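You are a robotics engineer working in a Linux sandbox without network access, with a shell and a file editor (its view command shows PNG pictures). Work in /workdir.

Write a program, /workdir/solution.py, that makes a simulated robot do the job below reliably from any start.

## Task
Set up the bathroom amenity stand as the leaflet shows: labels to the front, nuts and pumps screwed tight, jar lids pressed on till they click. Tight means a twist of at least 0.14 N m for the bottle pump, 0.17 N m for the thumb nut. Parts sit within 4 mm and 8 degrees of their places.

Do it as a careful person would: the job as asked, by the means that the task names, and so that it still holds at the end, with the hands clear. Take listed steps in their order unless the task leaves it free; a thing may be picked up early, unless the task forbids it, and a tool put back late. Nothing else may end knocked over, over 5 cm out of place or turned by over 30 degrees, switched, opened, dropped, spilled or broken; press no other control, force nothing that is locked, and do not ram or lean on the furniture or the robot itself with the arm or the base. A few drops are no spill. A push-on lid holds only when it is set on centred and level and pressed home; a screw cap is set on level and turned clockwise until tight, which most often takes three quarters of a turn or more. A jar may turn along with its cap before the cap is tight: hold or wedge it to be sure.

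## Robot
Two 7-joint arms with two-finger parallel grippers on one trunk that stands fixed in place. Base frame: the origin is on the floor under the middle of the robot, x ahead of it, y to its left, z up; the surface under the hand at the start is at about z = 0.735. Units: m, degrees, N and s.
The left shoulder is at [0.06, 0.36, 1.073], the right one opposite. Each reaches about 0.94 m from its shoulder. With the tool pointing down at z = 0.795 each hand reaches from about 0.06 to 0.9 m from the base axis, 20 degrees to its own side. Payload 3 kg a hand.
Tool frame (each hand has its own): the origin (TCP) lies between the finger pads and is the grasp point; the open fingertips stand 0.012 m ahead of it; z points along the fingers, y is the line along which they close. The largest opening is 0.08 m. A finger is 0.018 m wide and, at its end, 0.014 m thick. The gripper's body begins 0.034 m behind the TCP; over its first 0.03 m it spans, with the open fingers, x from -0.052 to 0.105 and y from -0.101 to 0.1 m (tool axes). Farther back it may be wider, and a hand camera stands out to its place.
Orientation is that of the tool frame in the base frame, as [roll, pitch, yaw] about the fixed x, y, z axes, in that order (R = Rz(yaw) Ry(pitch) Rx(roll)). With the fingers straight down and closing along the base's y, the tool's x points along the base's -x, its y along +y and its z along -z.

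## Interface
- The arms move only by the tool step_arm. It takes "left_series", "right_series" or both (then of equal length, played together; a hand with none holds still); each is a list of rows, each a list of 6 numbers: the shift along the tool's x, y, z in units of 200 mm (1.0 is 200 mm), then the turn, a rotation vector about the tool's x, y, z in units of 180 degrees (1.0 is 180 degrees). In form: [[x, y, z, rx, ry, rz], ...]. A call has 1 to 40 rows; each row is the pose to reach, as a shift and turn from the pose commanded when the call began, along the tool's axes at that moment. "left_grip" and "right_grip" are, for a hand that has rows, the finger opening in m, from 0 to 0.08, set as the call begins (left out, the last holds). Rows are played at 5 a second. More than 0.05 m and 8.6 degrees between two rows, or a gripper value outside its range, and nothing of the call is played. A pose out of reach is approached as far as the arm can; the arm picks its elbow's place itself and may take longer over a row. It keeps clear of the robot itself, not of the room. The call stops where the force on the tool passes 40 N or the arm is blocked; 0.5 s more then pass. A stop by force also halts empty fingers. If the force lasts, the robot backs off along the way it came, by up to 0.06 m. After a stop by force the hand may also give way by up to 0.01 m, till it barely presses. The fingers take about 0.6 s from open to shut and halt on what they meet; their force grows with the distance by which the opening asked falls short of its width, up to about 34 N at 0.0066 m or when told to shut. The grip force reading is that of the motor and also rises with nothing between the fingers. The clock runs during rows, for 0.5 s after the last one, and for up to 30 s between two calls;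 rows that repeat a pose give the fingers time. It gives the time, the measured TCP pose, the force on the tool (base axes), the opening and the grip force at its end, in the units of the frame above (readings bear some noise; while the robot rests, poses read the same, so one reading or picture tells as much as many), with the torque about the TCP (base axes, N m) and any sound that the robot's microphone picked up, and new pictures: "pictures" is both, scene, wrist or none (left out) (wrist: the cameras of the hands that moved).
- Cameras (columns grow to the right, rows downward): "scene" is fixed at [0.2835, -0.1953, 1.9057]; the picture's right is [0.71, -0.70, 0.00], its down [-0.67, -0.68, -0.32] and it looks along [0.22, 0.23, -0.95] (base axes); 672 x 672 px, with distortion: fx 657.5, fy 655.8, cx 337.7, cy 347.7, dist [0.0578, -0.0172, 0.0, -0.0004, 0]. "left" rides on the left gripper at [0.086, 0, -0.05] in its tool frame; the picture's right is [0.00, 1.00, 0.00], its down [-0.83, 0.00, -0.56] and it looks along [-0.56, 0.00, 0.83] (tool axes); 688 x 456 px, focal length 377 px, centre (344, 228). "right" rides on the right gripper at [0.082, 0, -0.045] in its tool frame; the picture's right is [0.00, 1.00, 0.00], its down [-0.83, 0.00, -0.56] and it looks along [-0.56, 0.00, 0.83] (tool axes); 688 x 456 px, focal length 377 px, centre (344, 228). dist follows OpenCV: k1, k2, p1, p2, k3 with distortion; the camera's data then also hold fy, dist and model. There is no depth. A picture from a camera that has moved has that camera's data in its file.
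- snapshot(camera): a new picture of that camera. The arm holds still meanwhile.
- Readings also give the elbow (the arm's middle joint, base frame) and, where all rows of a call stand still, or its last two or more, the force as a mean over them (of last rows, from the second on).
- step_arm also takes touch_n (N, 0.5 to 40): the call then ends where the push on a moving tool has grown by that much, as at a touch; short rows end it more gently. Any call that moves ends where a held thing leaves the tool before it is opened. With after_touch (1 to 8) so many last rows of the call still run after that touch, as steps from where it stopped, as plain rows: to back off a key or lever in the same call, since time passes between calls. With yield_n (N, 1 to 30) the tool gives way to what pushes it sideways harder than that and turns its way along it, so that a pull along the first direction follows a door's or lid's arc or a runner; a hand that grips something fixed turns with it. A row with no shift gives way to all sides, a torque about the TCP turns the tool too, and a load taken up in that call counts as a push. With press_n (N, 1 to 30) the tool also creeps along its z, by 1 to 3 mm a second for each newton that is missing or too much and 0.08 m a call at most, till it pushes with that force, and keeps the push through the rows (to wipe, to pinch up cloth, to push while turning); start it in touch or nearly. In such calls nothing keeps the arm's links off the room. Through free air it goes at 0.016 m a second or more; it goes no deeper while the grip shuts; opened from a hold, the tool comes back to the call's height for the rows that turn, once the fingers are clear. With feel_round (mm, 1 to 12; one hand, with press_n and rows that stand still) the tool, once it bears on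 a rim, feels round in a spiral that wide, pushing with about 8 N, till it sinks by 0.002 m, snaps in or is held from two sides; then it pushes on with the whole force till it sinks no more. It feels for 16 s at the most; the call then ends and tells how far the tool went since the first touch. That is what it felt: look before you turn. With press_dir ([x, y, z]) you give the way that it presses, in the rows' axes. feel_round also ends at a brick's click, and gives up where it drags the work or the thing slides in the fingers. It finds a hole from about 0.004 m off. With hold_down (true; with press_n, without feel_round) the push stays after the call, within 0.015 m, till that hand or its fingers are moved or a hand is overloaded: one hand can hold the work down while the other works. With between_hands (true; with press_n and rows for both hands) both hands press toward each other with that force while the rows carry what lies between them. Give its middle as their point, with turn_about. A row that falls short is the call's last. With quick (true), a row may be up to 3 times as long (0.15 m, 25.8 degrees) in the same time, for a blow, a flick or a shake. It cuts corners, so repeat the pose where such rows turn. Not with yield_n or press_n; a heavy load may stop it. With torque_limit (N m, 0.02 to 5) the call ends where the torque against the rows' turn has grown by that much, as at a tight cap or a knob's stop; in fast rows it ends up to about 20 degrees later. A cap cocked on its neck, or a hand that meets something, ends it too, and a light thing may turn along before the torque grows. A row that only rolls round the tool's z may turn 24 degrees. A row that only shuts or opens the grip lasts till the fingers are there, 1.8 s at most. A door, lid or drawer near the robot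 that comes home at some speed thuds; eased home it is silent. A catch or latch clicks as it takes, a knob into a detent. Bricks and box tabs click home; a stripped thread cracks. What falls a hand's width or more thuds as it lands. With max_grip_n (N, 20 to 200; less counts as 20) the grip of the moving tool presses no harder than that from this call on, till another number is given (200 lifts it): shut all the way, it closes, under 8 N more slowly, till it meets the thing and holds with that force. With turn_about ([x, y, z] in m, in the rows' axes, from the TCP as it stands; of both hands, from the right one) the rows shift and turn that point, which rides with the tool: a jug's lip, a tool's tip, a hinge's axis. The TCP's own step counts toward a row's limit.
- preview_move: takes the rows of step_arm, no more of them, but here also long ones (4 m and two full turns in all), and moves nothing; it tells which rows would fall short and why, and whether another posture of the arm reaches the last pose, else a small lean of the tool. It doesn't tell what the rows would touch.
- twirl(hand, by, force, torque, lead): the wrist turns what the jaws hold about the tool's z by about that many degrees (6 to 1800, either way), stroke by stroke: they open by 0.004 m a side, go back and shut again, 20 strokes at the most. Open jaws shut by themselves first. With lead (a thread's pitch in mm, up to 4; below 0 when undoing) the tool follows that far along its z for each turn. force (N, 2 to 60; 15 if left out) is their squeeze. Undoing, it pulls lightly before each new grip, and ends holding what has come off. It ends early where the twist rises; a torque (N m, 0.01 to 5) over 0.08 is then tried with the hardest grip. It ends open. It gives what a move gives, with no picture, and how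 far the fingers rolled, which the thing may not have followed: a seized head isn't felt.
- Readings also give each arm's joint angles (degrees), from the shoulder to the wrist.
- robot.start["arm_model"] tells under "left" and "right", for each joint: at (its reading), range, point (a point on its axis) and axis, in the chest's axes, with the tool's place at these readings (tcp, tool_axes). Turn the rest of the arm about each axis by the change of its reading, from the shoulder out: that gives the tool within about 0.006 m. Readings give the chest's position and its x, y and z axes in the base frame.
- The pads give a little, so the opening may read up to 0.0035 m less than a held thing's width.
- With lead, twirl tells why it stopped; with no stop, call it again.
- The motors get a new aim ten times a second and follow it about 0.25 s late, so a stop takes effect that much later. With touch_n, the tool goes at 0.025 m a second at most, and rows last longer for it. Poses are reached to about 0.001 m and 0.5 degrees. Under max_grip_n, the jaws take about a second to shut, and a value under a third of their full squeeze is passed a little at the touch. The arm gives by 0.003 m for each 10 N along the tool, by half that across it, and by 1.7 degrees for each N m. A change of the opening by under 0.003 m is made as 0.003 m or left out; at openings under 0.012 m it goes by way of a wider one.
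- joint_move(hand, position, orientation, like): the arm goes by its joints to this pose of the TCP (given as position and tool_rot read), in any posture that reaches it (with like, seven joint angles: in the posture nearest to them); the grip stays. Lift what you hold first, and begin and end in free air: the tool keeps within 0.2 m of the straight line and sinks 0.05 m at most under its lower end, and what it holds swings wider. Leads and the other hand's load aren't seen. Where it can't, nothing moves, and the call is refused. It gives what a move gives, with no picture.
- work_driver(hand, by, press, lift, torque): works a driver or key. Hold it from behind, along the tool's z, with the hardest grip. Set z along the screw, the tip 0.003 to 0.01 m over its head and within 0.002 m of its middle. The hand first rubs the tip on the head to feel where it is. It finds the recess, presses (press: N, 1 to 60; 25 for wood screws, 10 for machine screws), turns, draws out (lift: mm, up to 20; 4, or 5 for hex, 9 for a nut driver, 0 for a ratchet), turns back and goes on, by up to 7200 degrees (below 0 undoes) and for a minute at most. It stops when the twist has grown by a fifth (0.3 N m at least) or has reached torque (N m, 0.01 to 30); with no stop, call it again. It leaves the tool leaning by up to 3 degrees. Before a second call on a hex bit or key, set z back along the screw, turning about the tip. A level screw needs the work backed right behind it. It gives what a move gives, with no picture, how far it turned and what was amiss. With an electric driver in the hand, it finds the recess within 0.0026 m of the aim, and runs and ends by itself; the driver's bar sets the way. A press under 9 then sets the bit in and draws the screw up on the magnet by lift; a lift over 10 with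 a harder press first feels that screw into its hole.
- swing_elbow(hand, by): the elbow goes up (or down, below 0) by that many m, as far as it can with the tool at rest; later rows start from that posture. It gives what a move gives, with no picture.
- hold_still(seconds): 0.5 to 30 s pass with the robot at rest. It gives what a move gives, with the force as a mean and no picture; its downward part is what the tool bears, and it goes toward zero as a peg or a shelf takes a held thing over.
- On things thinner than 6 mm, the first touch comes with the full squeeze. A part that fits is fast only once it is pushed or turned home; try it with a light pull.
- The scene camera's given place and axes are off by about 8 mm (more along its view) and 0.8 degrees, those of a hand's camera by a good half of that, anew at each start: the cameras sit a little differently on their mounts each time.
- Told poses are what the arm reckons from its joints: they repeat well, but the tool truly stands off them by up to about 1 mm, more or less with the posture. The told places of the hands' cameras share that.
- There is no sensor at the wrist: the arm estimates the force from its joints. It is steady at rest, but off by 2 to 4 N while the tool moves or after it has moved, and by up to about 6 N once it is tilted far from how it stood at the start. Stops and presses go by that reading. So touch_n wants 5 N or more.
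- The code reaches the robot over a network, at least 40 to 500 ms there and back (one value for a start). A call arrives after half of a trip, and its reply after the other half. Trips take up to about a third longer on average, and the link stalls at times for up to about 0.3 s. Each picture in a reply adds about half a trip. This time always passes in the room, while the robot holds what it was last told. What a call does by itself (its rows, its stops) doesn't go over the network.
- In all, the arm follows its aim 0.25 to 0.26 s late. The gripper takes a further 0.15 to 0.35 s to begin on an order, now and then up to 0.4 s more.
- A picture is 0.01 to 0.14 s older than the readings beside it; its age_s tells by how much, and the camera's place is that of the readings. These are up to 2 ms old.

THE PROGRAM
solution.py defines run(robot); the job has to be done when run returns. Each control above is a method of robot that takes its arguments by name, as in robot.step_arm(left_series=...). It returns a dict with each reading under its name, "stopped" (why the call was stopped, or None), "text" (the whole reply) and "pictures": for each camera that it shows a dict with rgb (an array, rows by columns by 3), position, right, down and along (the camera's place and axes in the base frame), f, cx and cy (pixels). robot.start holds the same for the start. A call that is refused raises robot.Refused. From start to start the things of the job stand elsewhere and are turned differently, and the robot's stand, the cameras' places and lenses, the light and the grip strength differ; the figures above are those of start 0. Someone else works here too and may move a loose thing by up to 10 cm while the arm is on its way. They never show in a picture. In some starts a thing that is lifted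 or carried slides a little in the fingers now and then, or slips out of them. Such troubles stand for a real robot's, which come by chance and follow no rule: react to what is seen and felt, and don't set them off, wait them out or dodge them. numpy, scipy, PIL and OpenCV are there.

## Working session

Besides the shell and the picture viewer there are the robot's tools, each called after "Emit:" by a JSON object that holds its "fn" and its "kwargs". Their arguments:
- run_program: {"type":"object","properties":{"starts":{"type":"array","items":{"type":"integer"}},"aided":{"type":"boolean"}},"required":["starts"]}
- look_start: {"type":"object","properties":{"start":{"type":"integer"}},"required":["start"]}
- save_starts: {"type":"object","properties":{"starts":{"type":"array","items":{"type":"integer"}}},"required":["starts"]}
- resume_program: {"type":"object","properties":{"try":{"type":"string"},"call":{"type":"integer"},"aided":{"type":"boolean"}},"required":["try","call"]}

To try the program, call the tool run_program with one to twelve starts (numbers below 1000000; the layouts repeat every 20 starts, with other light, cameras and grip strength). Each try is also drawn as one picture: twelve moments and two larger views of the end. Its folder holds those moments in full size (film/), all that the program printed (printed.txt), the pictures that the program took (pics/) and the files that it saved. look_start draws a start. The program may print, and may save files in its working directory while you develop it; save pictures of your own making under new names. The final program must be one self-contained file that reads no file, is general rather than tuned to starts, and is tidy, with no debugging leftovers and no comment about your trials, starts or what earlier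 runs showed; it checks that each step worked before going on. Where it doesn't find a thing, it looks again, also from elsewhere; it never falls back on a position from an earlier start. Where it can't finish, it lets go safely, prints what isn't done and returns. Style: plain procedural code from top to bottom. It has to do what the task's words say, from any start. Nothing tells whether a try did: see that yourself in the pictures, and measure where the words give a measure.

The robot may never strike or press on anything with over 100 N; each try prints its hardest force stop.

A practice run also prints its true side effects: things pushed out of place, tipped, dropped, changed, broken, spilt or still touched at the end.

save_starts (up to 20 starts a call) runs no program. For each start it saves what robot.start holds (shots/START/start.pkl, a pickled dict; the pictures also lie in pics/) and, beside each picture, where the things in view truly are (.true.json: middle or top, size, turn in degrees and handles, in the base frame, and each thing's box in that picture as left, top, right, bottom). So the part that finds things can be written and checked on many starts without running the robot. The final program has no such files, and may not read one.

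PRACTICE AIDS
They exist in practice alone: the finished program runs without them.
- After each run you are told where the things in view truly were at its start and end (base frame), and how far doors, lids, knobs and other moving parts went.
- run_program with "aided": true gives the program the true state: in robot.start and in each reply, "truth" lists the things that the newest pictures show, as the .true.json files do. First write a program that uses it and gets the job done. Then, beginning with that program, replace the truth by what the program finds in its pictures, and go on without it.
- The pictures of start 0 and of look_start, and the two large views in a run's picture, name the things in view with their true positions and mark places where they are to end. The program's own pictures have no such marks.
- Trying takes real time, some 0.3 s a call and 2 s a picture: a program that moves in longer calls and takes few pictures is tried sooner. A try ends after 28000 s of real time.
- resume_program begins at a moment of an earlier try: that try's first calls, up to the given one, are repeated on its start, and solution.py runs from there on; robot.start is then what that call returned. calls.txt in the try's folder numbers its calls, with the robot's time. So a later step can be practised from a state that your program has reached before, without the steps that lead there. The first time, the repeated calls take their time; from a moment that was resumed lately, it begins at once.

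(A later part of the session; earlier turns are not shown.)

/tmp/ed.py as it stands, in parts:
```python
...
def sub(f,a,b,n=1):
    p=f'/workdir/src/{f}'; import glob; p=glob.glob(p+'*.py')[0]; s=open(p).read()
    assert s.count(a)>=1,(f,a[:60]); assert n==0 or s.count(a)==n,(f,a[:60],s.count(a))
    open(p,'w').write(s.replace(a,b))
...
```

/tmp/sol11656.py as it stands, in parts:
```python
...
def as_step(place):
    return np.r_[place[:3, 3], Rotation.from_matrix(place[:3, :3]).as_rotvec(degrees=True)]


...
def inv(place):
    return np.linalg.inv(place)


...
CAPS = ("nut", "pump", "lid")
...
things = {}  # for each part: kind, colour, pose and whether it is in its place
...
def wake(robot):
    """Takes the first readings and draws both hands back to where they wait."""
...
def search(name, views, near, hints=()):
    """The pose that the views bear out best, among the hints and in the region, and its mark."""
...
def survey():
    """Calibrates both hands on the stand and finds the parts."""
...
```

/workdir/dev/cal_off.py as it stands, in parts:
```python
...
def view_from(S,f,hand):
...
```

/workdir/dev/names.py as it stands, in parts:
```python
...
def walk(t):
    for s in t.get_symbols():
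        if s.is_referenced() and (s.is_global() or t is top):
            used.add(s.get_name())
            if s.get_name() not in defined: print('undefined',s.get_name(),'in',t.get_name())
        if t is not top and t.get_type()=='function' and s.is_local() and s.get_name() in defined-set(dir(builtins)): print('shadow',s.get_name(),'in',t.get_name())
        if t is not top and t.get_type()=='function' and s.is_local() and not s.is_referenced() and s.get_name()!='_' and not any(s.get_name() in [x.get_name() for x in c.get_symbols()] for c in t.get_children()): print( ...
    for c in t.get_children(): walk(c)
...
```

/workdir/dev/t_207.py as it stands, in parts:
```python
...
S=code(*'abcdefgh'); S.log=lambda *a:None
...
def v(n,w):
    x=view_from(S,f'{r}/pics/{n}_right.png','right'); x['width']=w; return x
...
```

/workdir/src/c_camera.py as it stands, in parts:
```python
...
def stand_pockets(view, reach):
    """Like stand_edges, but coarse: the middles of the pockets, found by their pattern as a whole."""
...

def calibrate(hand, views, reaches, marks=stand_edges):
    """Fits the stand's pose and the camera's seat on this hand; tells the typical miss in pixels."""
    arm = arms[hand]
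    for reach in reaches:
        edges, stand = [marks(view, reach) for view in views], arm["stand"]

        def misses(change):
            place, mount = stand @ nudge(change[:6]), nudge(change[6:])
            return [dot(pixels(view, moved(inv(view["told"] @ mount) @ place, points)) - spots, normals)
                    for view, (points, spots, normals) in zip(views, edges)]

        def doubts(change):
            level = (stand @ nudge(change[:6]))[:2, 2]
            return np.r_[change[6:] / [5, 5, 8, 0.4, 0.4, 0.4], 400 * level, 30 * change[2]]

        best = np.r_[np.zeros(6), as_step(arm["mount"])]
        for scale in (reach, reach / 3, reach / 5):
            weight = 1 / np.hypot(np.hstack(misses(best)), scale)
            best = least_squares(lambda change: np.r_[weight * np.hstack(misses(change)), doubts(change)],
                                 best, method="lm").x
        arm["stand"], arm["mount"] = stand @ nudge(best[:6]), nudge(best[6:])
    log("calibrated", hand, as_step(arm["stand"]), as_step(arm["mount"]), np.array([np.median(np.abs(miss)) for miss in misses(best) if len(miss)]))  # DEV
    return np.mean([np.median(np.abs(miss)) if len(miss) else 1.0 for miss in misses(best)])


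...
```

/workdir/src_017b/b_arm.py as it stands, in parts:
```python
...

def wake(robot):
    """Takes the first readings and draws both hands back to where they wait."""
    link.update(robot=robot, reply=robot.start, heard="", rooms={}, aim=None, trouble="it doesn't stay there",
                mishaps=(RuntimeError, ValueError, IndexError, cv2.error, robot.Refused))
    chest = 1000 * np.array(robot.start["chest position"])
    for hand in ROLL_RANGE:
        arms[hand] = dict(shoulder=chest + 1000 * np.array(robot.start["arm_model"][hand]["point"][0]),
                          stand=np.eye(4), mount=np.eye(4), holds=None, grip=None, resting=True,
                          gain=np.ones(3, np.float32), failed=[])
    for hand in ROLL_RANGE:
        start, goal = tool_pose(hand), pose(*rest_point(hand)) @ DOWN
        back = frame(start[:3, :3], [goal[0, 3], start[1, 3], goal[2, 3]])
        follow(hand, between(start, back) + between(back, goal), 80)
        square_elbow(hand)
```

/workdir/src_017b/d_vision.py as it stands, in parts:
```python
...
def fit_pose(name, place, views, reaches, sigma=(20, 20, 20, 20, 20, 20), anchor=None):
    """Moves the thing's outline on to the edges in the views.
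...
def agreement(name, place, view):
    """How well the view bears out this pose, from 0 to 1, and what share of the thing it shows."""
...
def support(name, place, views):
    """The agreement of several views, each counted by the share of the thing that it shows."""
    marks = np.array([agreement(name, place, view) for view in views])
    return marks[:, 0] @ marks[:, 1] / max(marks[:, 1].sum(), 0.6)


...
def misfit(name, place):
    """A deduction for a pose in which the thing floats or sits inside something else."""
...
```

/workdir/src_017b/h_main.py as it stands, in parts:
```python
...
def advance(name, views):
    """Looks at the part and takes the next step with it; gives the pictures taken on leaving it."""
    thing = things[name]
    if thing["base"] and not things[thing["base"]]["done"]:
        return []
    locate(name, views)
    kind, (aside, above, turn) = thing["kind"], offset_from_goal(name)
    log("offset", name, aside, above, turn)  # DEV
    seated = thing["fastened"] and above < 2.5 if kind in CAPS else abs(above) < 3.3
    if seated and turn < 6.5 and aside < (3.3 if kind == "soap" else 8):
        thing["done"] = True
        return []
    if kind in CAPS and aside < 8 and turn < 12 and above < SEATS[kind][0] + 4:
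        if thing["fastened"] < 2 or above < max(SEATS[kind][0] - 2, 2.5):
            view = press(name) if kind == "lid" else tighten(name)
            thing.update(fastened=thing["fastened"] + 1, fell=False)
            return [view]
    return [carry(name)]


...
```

View /tmp/a.png

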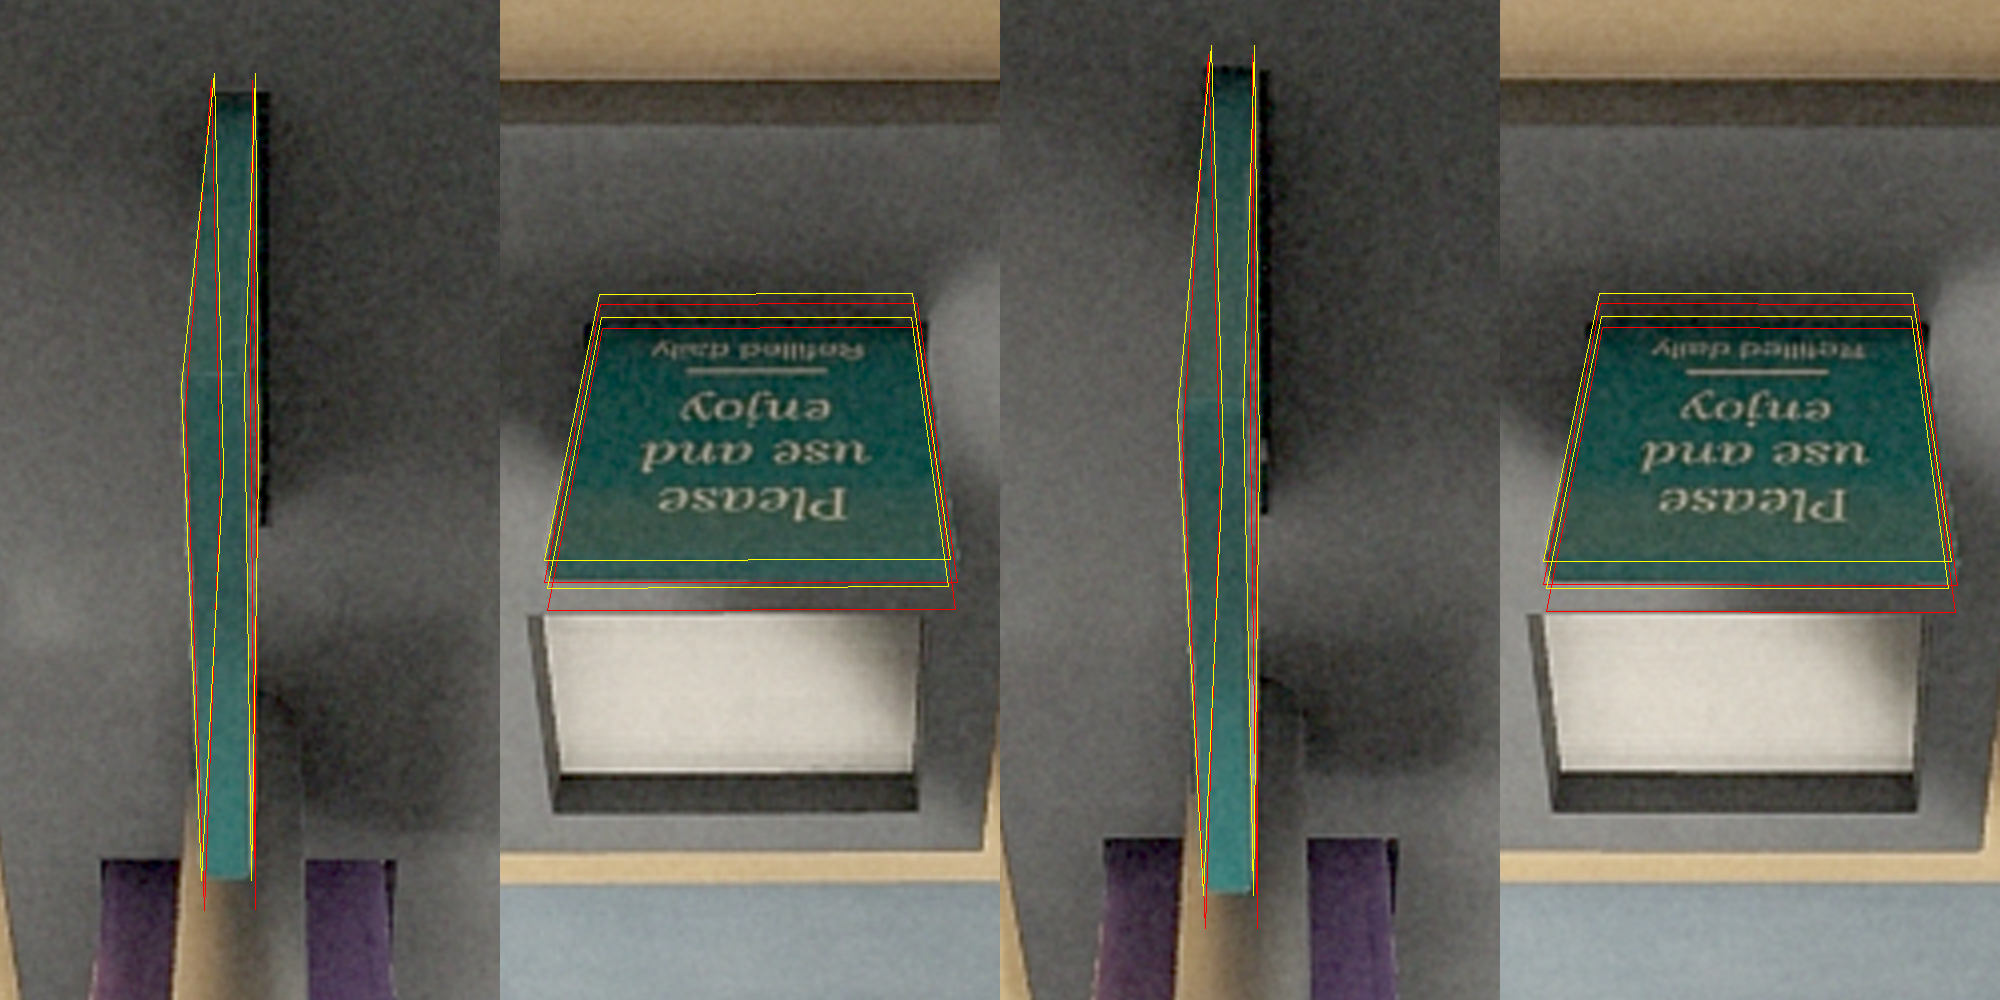

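```bash
cd /workdir; sed -n 100,232p src/d_vision.py; sed -n 365,417p src/d_vision.py
```

```text
def edge_matches(view, kind, place, screen, reach):
    """For each point of the outline: how far the picture's nearest edge lies off, and how strong it is."""
    points, normals, count = outline(view, kind, place, screen)
    if len(points) < 8:
        return None
    local = moved(inv(camera_pose(view)) @ place, points)
    offsets, colours = profiles(view["rgb"], pixels(view, local), normals, reach)
    change = slopes(12 * np.sqrt(colours * arms[view["hand"]]["gain"] + 2))
    offset, height = peaks(offsets, norm(change) * np.exp(-0.5 * (offsets / (1.2 * reach)) ** 2))
    return dict(points=points, local=local, normals=normals, offset=offset, height=height,
                hits=np.clip(height / 3 - 0.6, 0, 1) * (np.abs(offset) < 1.3), share=len(points) / count)


def fit_pose(name, place, views, reaches, sigma=(20, 20, 20, 20, 20, 20), anchor=None):
    """Moves the thing's outline on to the edges in the views.

    sigma tells how far it is likely to move along and about the axes of anchor.
    """
    kind, change = things[name]["kind"], np.zeros(6)
    anchor = pose(*middle_of(kind, place)) if anchor is None else anchor
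    offset, stiffness = inv(anchor) @ place, 1 / np.square(sigma, dtype=float)
    blocks = [screens(view, name) for view in views]
    for reach in reaches:
        rows, gaps_px, weights = [], [], []
        for view, screen in zip(views, blocks):
            match = edge_matches(view, kind, place, screen, reach)
            if match is None:
                continue
            local, normals = match["local"], match["normals"]
            pull = view["focal"] / local[:, 2:] * np.c_[normals, -dot(normals, local[:, :2]) / local[:, 2]]
            pull = pull @ (inv(anchor) @ camera_pose(view))[:3, :3].T
            arm = moved(inv(anchor) @ place, match["points"]) - change[:3]
            rows.append(np.c_[pull, np.radians(np.cross(arm, pull))])
            gaps_px.append(match["offset"])
            weights.append(np.clip(match["height"] / 4 - 0.5, 0, 1) * min(1, 60 / len(local)))
        if not rows:
            break
        rows, gaps_px, weights, step = np.vstack(rows), np.hstack(gaps_px), np.hstack(weights), np.zeros(6)
        for scale in (reach, reach / 2, reach / 3, reach / 4):
            weight = weights / (1 + ((gaps_px - rows @ step) / scale) ** 2) / (0.5 + 0.25 * reach) ** 2
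            step = np.linalg.solve(rows.T * weight @ rows + np.diag(stiffness),
                                   rows.T @ (weight * gaps_px) - stiffness * change)
        change = change + step
        place = anchor @ nudge(change) @ offset
    return place


def agreement(name, place, view):
    """How well the view bears out this pose, from 0 to 1, and what share of the thing it shows."""
    kind, screen = things[name]["kind"], screens(view, name)
    match = edge_matches(view, kind, place, screen, 3)
    if match is None:
        return 0.0, 0.0
    data, camera = shape_data(kind), camera_pose(view)
    skin = moved(place, data["points"])
    spots = pixels(view, moved(inv(camera), skin))
    weight = np.maximum(dot(data["normals"] @ place[:3, :3].T, unit(camera[:3, 3] - skin)), 0) ** 2
    weight *= in_picture(view, spots) & ~hidden(skin, camera[:3, 3], screen)
    own = sample(colour_map(view, things[name]["colour"]), spots / 2)
    paint = weight @ np.where(data["white"], 1 - own, own) / (weight.sum() + 1e-6)
    return match["hits"].mean() * min(1.0, 0.25 + paint), match["share"]


def support(name, place, views):
    """The agreement of several views, each counted by the share of the thing that it shows."""
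    marks = np.array([agreement(name, place, view) for view in views])
    return marks[:, 0] @ marks[:, 1] / max(marks[:, 1].sum(), 0.6)


def is_round(kind):
    return len(KINDS[kind]["yaws"]) > 2


def tipped(up):
    """The least turn that makes this direction point up."""
    axis = np.cross(up, UP) + [0, 1e-6, 0]
    return nudge(np.r_[0, 0, 0, angle(up, UP) * axis / norm(axis)])


def levelled(kind, place, limit):
    """The pose tipped to the nearest way in which the thing rests, if that is within the limit."""
    place = unspun(kind, place)
    top = max((place[:3, :3] @ way[2, :3] for way in [np.eye(4)] + KINDS[kind]["rests"]), key=lambda up: up[2])
    middle = pose(*middle_of(kind, place))
    return middle @ tipped(top) @ inv(middle) @ place if angle(top, UP) < limit else None


def unspun(kind, place):
    """The pose of a round thing, turned about its own axis till its y axis is level."""
    if not is_round(kind) or abs(place[2, 2]) > 0.999:
        return place
    return place @ pose(yaw=np.degrees(np.arctan2(-place[2, 1], -place[2, 0])))


def lowest(kind, place):
    return moved(place, np.vstack(KINDS[kind]["solids"]))[:, 2].min()


def height_over_ground(name, place):
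    """How far the thing's underside is above the seat, top or holder that would bear it."""
    kind, way = things[name]["kind"], (place - things[name]["goal"])[:3, 3]
    if kind not in CAPS and norm(way[:2]) < 5 and place[2, 2] > 0.9:
        return way[2]
    points = np.vstack(KINDS[kind]["solids"])
    points = moved(place, points[points[:, 2] > -0.5])
    level = points[:, 2].min()
    sole = points[points[:, 2] < level + 0.5]
    sole = (sole + np.linspace(0, 1, 15)[:, None, None] * (sole.mean(0) - sole)).reshape(-1, 3)
    tops = [middle[2, 3] + half[2] for middle, half, corner in TOPS + FIXTURES[4:]
            if distances(bundle([(middle, half * [1, 1, 99], corner)]), sole).min() < -2]
    return level - max([top for top in tops if top < level + 12], default=0)


def refine(name, place, views, reaches=(8, 6, 4, 3, 2)):
    """Fits the pose both freely and as resting flat; gives the better mark and its pose."""
    kind = things[name]["kind"]
    free = fit_pose(name, place, views, reaches)
    choices = [(0.0, free)]
    for start, again in ((place, reaches), (free, (4, 3, 2))):
        flat = levelled(kind, start, 14)
        if flat is not None:
            drop = height_over_ground(name, flat)
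            grounded = drop < 7
            flat = fit_pose(name, shifted(flat, -UP * drop * grounded), views, again,
                            (20, 20, 0.2 if grounded else 3, 0.05, 0.05, 20))
            choices.append((0.06 if grounded else 0.03, flat))
    marks = [support(name, choice, views) + bonus + 0.06 * round(choice[2, 2]) - misfit(name, choice)
             for bonus, choice in choices]
    return max(marks), unspun(kind, choices[np.argmax(marks)][1])




def best_views(views, point, name, count=4):
    """The views that show this point best."""
    def merit(view):
        camera = camera_pose(view)
        local = moved(inv(camera), point[None])
        probes = point + np.mgrid[-1:2, -1:2, 0:2].reshape(3, -1).T * [18, 18, 12]
        shown = in_picture(view, pixels(view, moved(inv(camera), probes)))
        shown &= ~hidden(probes, camera[:3, 3], screens(view, name))
        return shown.mean() * 300 / (norm(local[0]) + 100)

    ranked = sorted(((merit(view), index) for index, view in enumerate(views)), reverse=True)
    return [views[index] for mark, index in ranked[:count] if mark > 0.2]


def guesses(name, views, near):
    """Rough poses of the thing in the region, in batches; a fallen thing may lie anyhow."""
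    fell = things[name]["fell"]
    if fell and things[name]["kind"] in STROKES:
        yield [things[name]["goal"]]
        yield stroke_poses(name, best_views(views, np.r_[np.mean(near, 0), 30], name) or views[:1], near)
    for seed in colour_seeds(name, views, near, 8 if fell else 5):
        chosen = best_views(views, seed, name)
        for anyhow in (False, True)[:1 + fell] if chosen else ():
            yield colour_poses(name, seed, chosen, anyhow)


def search(name, views, near, hints=()):
    """The pose that the views bear out best, among the hints and in the region, and its mark."""
    best, (quick, enough) = (0.0, None), (0.9, 0.8) if things[name]["fell"] else (0.6, 0.75)
    for batch in itertools.chain([hints], guesses(name, views, near)):
        for place in batch:
            chosen = best_views(views, middle_of(things[name]["kind"], place), name)
            if chosen:
                best = max(best, refine(name, place, chosen), key=lambda found: found[0])
        if best[0] > (quick if batch is hints else enough):
            break
    return best


def misfit(name, place):
    """A deduction for a pose in which the thing floats or sits inside something else."""
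    data, others = shape_data(things[name]["kind"]), part_blocks([name, things[name]["base"]])
    skin = moved(place, data["points"])
    core = moved(place, (data["points"] + data["middle"]) / 2)
    slab = np.maximum(distances(bundle(TOPS[2:]), skin)[0], -distances(bundle(HOLLOWS), skin).min(0))
    sunk = -min(distances(bundle(TOPS[:2] + WALLS[:3]), skin).min(), slab.min())
    shared = (distances(bundle(others), core).min(0) < 0).mean() if others else 0
    afloat = distances(bundle(TOPS + FIXTURES + part_blocks([name])), skin).min()
    return np.clip((sunk - 4) / 30, 0, 0.5) + np.clip((afloat - 5) / 30, 0, 0.5) + shared
```

```bash
cd /workdir/dev; sed -n '1,/^def v/p' t_207.py > t_207b.py; cat >> t_207b.py <<'E'
    x=view_from(S,f'{r}/pics/{n}_right.png','right'); x['width']=w; return x
g=S.things['sign']['goal']
for vs in ([v(708,30),v(711,80)],[v(783,30),v(786,80)]):
    print('goal',[np.round(S.agreement('sign',g,x),2) for x in vs])
    for reaches in((8,6,4,3,2),(4,3,2),(3,2)):
        for nm,sig in(('free',[20]*6),('flat',(20,20,.2,.05,.05,20))):
            p=S.fit_pose('sign',g,vs,reaches,sig); print(reaches,nm,S.as_step(S.inv(g)@p).round(1),[np.round(S.agreement('sign',p,x),2) for x in vs],round(S.support('sign',p,vs),3),round(S.misfit('sign',p),3))
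E
OMP_NUM_THREADS=1 python3 t_207b.py; sed -n 67,99p ../src/d_vision.py; grep -h "offset sign" /workdir/runs/01[0-6]*/log.txt | awk '$3<8' | cut -c1-60 | tr '\n' ';'
```

```text
[ 4.23  1.21  4.06  0.4  -0.08  0.18]
goal [array([0.91, 0.69]), array([0.44, 0.71])]
(8, 6, 4, 3, 2) free [ 0.2 -0.6  4.1 -0.  -0.5 -0. ] [array([0.87, 0.73]), array([0.78, 0.74])] 0.826 0.0
(8, 6, 4, 3, 2) flat [-0.1 -0.5 -0.1 -0.  -0.  -0. ] [array([0.91, 0.69]), array([0.52, 0.71])] 0.712 0.0
(4, 3, 2) free [ 0.1 -0.7 -1.6 -0.3 -0.2 -0.1] [array([0.86, 0.68]), array([0.76, 0.7 ])] 0.814 0.0
(4, 3, 2) flat [-0.1 -0.5 -0.1 -0.  -0.  -0. ] [array([0.91, 0.69]), array([0.54, 0.71])] 0.72 0.0
(3, 2) free [ 0.1 -0.7 -1.6 -0.3 -0.2 -0.1] [array([0.86, 0.68]), array([0.77, 0.7 ])] 0.815 0.0
(3, 2) flat [-0.1 -0.4 -0.1 -0.  -0.  -0. ] [array([0.91, 0.69]), array([0.52, 0.71])] 0.713 0.0
goal [array([0.83, 0.69]), array([0.47, 0.71])]
(8, 6, 4, 3, 2) free [ 0.3 -0.6  4.3 -0.  -0.6 -0.2] [array([0.84, 0.73]), array([0.86, 0.74])] 0.851 0.0
(8, 6, 4, 3, 2) flat [-0.1 -0.5 -0.2 -0.  -0.  -0.2] [array([0.9 , 0.69]), array([0.54, 0.71])] 0.716 0.0
(4, 3, 2) free [ 0.1 -0.6 -1.4 -0.2 -0.1 -0.2] [array([0.86, 0.68]), array([0.79, 0.7 ])] 0.822 0.0
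(4, 3, 2) flat [-0.1 -0.5 -0.2 -0.  -0.  -0.2] [array([0.9 , 0.69]), array([0.54, 0.71])] 0.715 0.0
(3, 2) free [ 0.  -0.7 -1.4 -0.3 -0.1 -0.2] [array([0.86, 0.69]), array([0.78, 0.7 ])] 0.82 0.0
(3, 2) flat [-0.1 -0.4 -0.1 -0.  -0.  -0.1] [array([0.9 , 0.69]), array([0.53, 0.71])] 0.713 0.0
def outline(view, kind, place, screen):
    """Points of the thing that should lie on edges in the view, with the edges' normals there."""
    camera = camera_pose(view)
    seen_from, eye = inv(camera) @ place, camera[:3, 3]
    if middle_of(kind, seen_from)[2] < 30:
        return np.zeros((0, 3)), np.zeros((0, 2)), 1
    loops = []
    for solid in KINDS[kind]["solids"]:
        spots = pixels(view, moved(seen_from, solid)).astype(np.float32)
        loops.append(solid[cv2.convexHull(spots, returnPoints=False)[:, 0]])
    covers = [pixels(view, moved(seen_from, loop)) for loop in loops]
    loops += [line for line, facing in KINDS[kind]["lines"]
              if unit(inv(seen_from)[:3, 3] - line.mean(0)) @ facing > 0.25]
    points, normals = [], []
    for index, loop in enumerate(loops):
        loop = np.vstack([loop, loop[:1]])
        spots = pixels(view, moved(seen_from, loop))
        length = np.r_[0, np.cumsum(norm(np.diff(spots, axis=0)) + 1e-6)]
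        marks = np.arange(0.5, length[-1], max(3, length[-1] / 150))
        side = np.searchsorted(length, marks) - 1
        part = ((marks - length[side]) / np.diff(length)[side])[:, None]
        found = loop[side] + part * (loop[side + 1] - loop[side])
        bare = np.ones(len(found), bool)
        for number, cover in enumerate(covers):
            if number != index < len(covers):
                inward = unit(np.roll(cover, -1, 0) - cover)[:, ::-1] * [-1, 1]
                bare &= dot(pixels(view, moved(seen_from, found))[:, None] - cover, inward).min(1) < -1
        points.append(found[bare])
        normals.append((unit(spots[side + 1] - spots[side])[:, ::-1] * [1, -1])[bare])
    points, normals = np.vstack(points), np.vstack(normals)
    shown = in_picture(view, pixels(view, moved(seen_from, points)))
    shown &= ~hidden(moved(place, points), eye, screen)
    return points[shown], normals[shown], max(len(points), 1)
offset sign 0.875 4.443 0.791;offset sign 0.563 -7.433 1.407;offset sign 3.85 -8.265 0.636;offset sign 1.094 3.022 0.505;offset sign 0.59 -7.549 0.077;offset sign 2.001 -7.815 0.892;offset sign 1.156 3.676 0.497;offset sign 1.69 6.514 0.548;offset sign 1.402 -0.895 0.795;offset sign 1.555 -5.175 0.114;offset sign 2.045 -5.138 0.096;offset sign 2.392 -4.67 7.128;offset sign 1.557 -5.268 0.016;offset sign 2.692 -4.909 0.627;offset sign 1.879 0.376 5.301;offset sign 1.51 7.188 0.46;offset sign 2.263 -0.352 0.366;offset sign 0.209 -0.303 0.224;offset sign 0.962 -0.013 2.364;offset sign 0.481 -0.097 0.231;offset sign 0.174 -1.962 0.236;offset sign 1.057 -0.303 0.658;offset sign 0.496 -0.34 0.455;offset sign 0.84 -0.182 0.291;offset sign 0.842 -0.054 1.226;offset sign 0.161 -0.235 0.36;offset sign 0.172 -0.159 0.252;offset sign 1.356 -0.102 0.171;offset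 sign 0.842 -0.205 1.113;offset sign 0.712 0.082 0.444;offset sign 0.295 -0.07 0.435;offset sign 0.682 -1.587 0.616;offset sign 1.044 -0.259 0.086;offset sign 1.602 -8.677 1.991;offset sign 1.354 4.503 0.433;offset sign 0.582 -0.222 0.502;offset sign 0.587 -0.62 4.941;offset sign 0.982 -0.307 0.047;offset sign 0.941 -0.015 0.994;offset sign 0.794 0.044 1.416;offset sign 0.126 4.576 0.501;offset sign 0.958 4.382 1.928;offset sign 0.554 -0.178 0.811;offset sign 7.664 13.084 90.137;offset sign 0.99 -0.409 1.544;offset sign 0.468 -0.281 0.009;offset sign 0.687 -1.435 1.008;offset sign 1.401 -0.011 0.412;offset sign 0.265 -0.176 0.59;offset sign 1.451 -0.388 0.091;offset sign 0.761 -0.178 0.66;
```

```bash
cd /workdir/dev; grep -l "Refused" /workdir/runs/*/log.txt 2>/dev/null | head; python3 - <<'E'
import sys,re; sys.path.insert(0,'/workdir/dev')
from ed import *
p='/workdir/src/c_camera.py'; s=open(p).read()
m=re.search(r'def stand_pockets.*?\n\n\n',s,re.S); blk=m.group(0); s=s.replace(blk,''); s=s.replace('def calibrate(',blk+'def calibrate(',1); open(p,'w').write(s)
sub('h','''    seated = thing["fastened"] and above < 2.5 if kind in CAPS else abs(above) < 3.3
''','''    leeway = 7 if kind == "sign" else 3.3  # an upright sign is either down in its slot or 10 mm higher
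    seated = thing["fastened"] and above < 2.5 if kind in CAPS else abs(above) < leeway
''')
sub('h','''    wake(robot)
    try:
        survey()
''','''    try:
        wake(robot)
        survey()
''')
E
cat ../src/build.sh; diff -r ../src_017 ../src; (OMP_NUM_THREADS=1 timeout 300 python3 t_flow.py 0 2>&1 | tail -3) 
```

```text
#!/bin/bash
# usage: build.sh part...   (dev build)   |  build.sh final
cd /workdir/src
if [ "$1" = final ]; then cat [a-h]_*.py | grep -v '# DEV$' > ../solution.py
else cat "$@" z_dev.py > ../solution.py; fi
python3 -m py_compile ../solution.py && wc -l ../solution.py
diff -r ../src_017/c_camera.py ../src/c_camera.py
120,121c120,121
< def spot_stand(view):
<     """Rough pose of the stand in the base frame, from the pattern of its light pockets."""
---
> def spot_stand(view, near, reach, step, yaws):
>     """Rough pose of the stand in the base frame, from the pattern of its light pockets. Or None."""
126c126
<     origins = np.mgrid[400:850:4.0, -350:350:4.0, 735:736].reshape(3, -1).T
---
>     origins = patch(*(np.arange(-side, side + 1, step) for side in reach), [0])
128,129c128,130
<     for yaw in range(-20, 21, 2):
<         spots = pixels(view, moved(inv(view["told"]), origins[:, None] + moved(pose(yaw=yaw), probes)))
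---
>     for yaw in yaws:
>         points = origins[:, None] + moved(pose(yaw=yaw), probes)
>         spots = pixels(view, moved(inv(view["told"]) @ near, points))
134c135
<             best = (contrast.max(), pose(*origins[contrast.argmax()], yaw))
---
>             best = (contrast.max(), near @ pose(*origins[contrast.argmax()], yaw))
136c137
<     return best[1] if best[0] > 0.3 else None
---
>     return best[1] if best[0] > 0.25 else None
179c180,191
< def calibrate(hand, views, reaches):
---
> def stand_pockets(view, reach):
>     """Like stand_edges, but coarse: the middles of the pockets, found by their pattern as a whole."""
>     stand = spot_stand(view, arms[view["hand"]]["stand"], (reach, reach), 2, range(-7, 8))
>     if stand is None:
>         return np.zeros((0, 3)), np.zeros((0, 2)), np.zeros((0, 2))
>     points = np.array([(x, y, SLAB) for x, y, *_ in POCKETS]).repeat(2, 0)
>     spots = pixels(view, moved(inv(view["told"]) @ stand, points))
>     shown = in_picture(view, spots)
>     return points[shown], spots[shown], np.tile(np.eye(2), (len(POCKETS), 1))[shown]
> 
> 
> def calibrate(hand, views, reaches, marks=stand_edges):
183c195
<         edges, stand = [stand_edges(view, reach) for view in views], arm["stand"]
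---
>         edges, stand = [marks(view, reach) for view in views], arm["stand"]
187,189c199,200
<             return np.concatenate([
<                 dot(pixels(view, moved(inv(view["told"] @ mount) @ place, points)) - spots, normals)
<                 for view, (points, spots, normals) in zip(views, edges)])
---
>             return [dot(pixels(view, moved(inv(view["told"] @ mount) @ place, points)) - spots, normals)
>                     for view, (points, spots, normals) in zip(views, edges)]
197,199c208,210
<             weight = 1 / np.hypot(misses(best), scale)
<             best = least_squares(lambda change: np.r_[weight * misses(change), doubts(change)], best,
<                                  method="lm").x
---
>             weight = 1 / np.hypot(np.hstack(misses(best)), scale)
>             best = least_squares(lambda change: np.r_[weight * np.hstack(misses(change)), doubts(change)],
>                                  best, method="lm").x
201,202c212,213
<     log("calibrated", hand, as_step(arm["stand"]), as_step(arm["mount"]), np.median(np.abs(misses(best))))  # DEV
<     return np.median(np.abs(misses(best)))
---
>     log("calibrated", hand, as_step(arm["stand"]), as_step(arm["mount"]), np.array([np.median(np.abs(miss)) for miss in misses(best) if len(miss)]))  # DEV
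>     return np.mean([np.median(np.abs(miss)) if len(miss) else 1.0 for miss in misses(best)])
224c235
<         stand = spot_stand(take_view(hand))
---
>         stand = spot_stand(take_view(hand), pose(625, 0, 735), (225, 350), 4, range(-20, 21, 2))
227d237
<             arms[other(hand)]["stand"] = stand
235,241c245,255
<     side, views = 1 if hand == "left" else -1, []
<     for x, y in ((0, 110), (0, 10), (-20, 120), (20, 60), (0, -30)):
<         views.append(look(hand, np.array([x, y * side, SLAB]), 260, views))
<     if calibrate(hand, views, (20, 16, 12, 8, 5, 3, 2, 2)) > 0.4:
<         raise RuntimeError("the stand's pockets can't be measured")
<     balance_white(hand, views)
<     return views
---
>     side, rough = 1 if hand == "left" else -1, arms[hand]["stand"]
>     for distance in (260, 310, 230):
>         views = []
>         for x, y in ((0, 110), (0, 10), (-20, 120), (20, 60), (0, -30)):
>             views.append(look(hand, np.array([x, y * side, SLAB]), distance, views))
>         calibrate(hand, views, (50,), stand_pockets)
>         if calibrate(hand, views, (16, 12, 8, 5, 3, 2, 2)) < 0.5:
>             balance_white(hand, views)
>             return views
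>         arms[hand].update(stand=rough, mount=np.eye(4))
>     raise RuntimeError("the stand's pockets can't be measured")
diff -r ../src_017/f_parts.py ../src/f_parts.py
56a57
>         arms[hand]["stand"] = arms[first]["stand"]
diff -r ../src_017/h_main.py ../src/h_main.py
32c32,33
<     seated = thing["fastened"] and above < 2.5 if kind in CAPS else abs(above) < 3.3
---
>     leeway = 7 if kind == "sign" else 3.3  # an upright sign is either down in its slot or 10 mm higher
>     seated = thing["fastened"] and above < 2.5 if kind in CAPS else abs(above) < leeway
87d87
<     wake(robot)
88a89
>         wake(robot)
0 [588. -20.] cpu 43 sim 1639: locking bar right relay 1.7; shampoo bottle left relay 6.2; soap dish left relay 2.8; The stand is set up.
```

```bash
cd /workdir/src; ./build.sh final; cd ..; cp -r src src_018; cp solution.py final_018.py; awk 'length>112' solution.py | wc -l; grep -n "DEV\|log(\|log_\|save_state\|truth" solution.py | head; python3 -m pyflakes solution.py 2>&1 | head -5; python3 - <<'E'
import ast,builtins
src=open('/workdir/solution.py').read(); t=ast.parse(src)
defs={n.name for n in t.body if isinstance(n,ast.FunctionDef)}
names={n.id for n in ast.walk(t) if isinstance(n,ast.Name) and isinstance(n.ctx,ast.Load)}
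stored={n.id for n in ast.walk(t) if isinstance(n,ast.Name) and isinstance(n.ctx,ast.Store)}|{a.arg for n in ast.walk(t) if isinstance(n,ast.arguments) for a in n.args+n.kwonlyargs+[x for x in(n.vararg,n.kwarg) if x]}|{n.name for n in ast.walk(t) if isinstance(n,(ast.FunctionDef,ast.ExceptHandler))}
print('unused',defs-names,'undefined',names-stored-set(dir(builtins)))
E
```

```text
2213 ../solution.py
0
727:    grey = np.log(cv2.GaussianBlur(view["rgb"].mean(2), (0, 0), 1.5) + 10)
885:            light, shown = np.log(sample(view["rgb"][..., 0], spots) + 10), in_picture(view, spots)[:, ::2]
895:# Colours as strokes in the plane of log(red / green) and log(green / blue): the two ends and the
945:        level = np.log(small * arms[view["hand"]]["gain"] + 6)
1344:        contrast = np.clip(np.log(reds[:len(light)].mean() / reds[len(light):].mean()), 0, 0.8) - 0.35
python3.13: No module named pyflakes
unused {'run'} undefined {'np', 'ConvexHull', 'Rotation', 'cv2', 'itertools', 'least_squares'}
```

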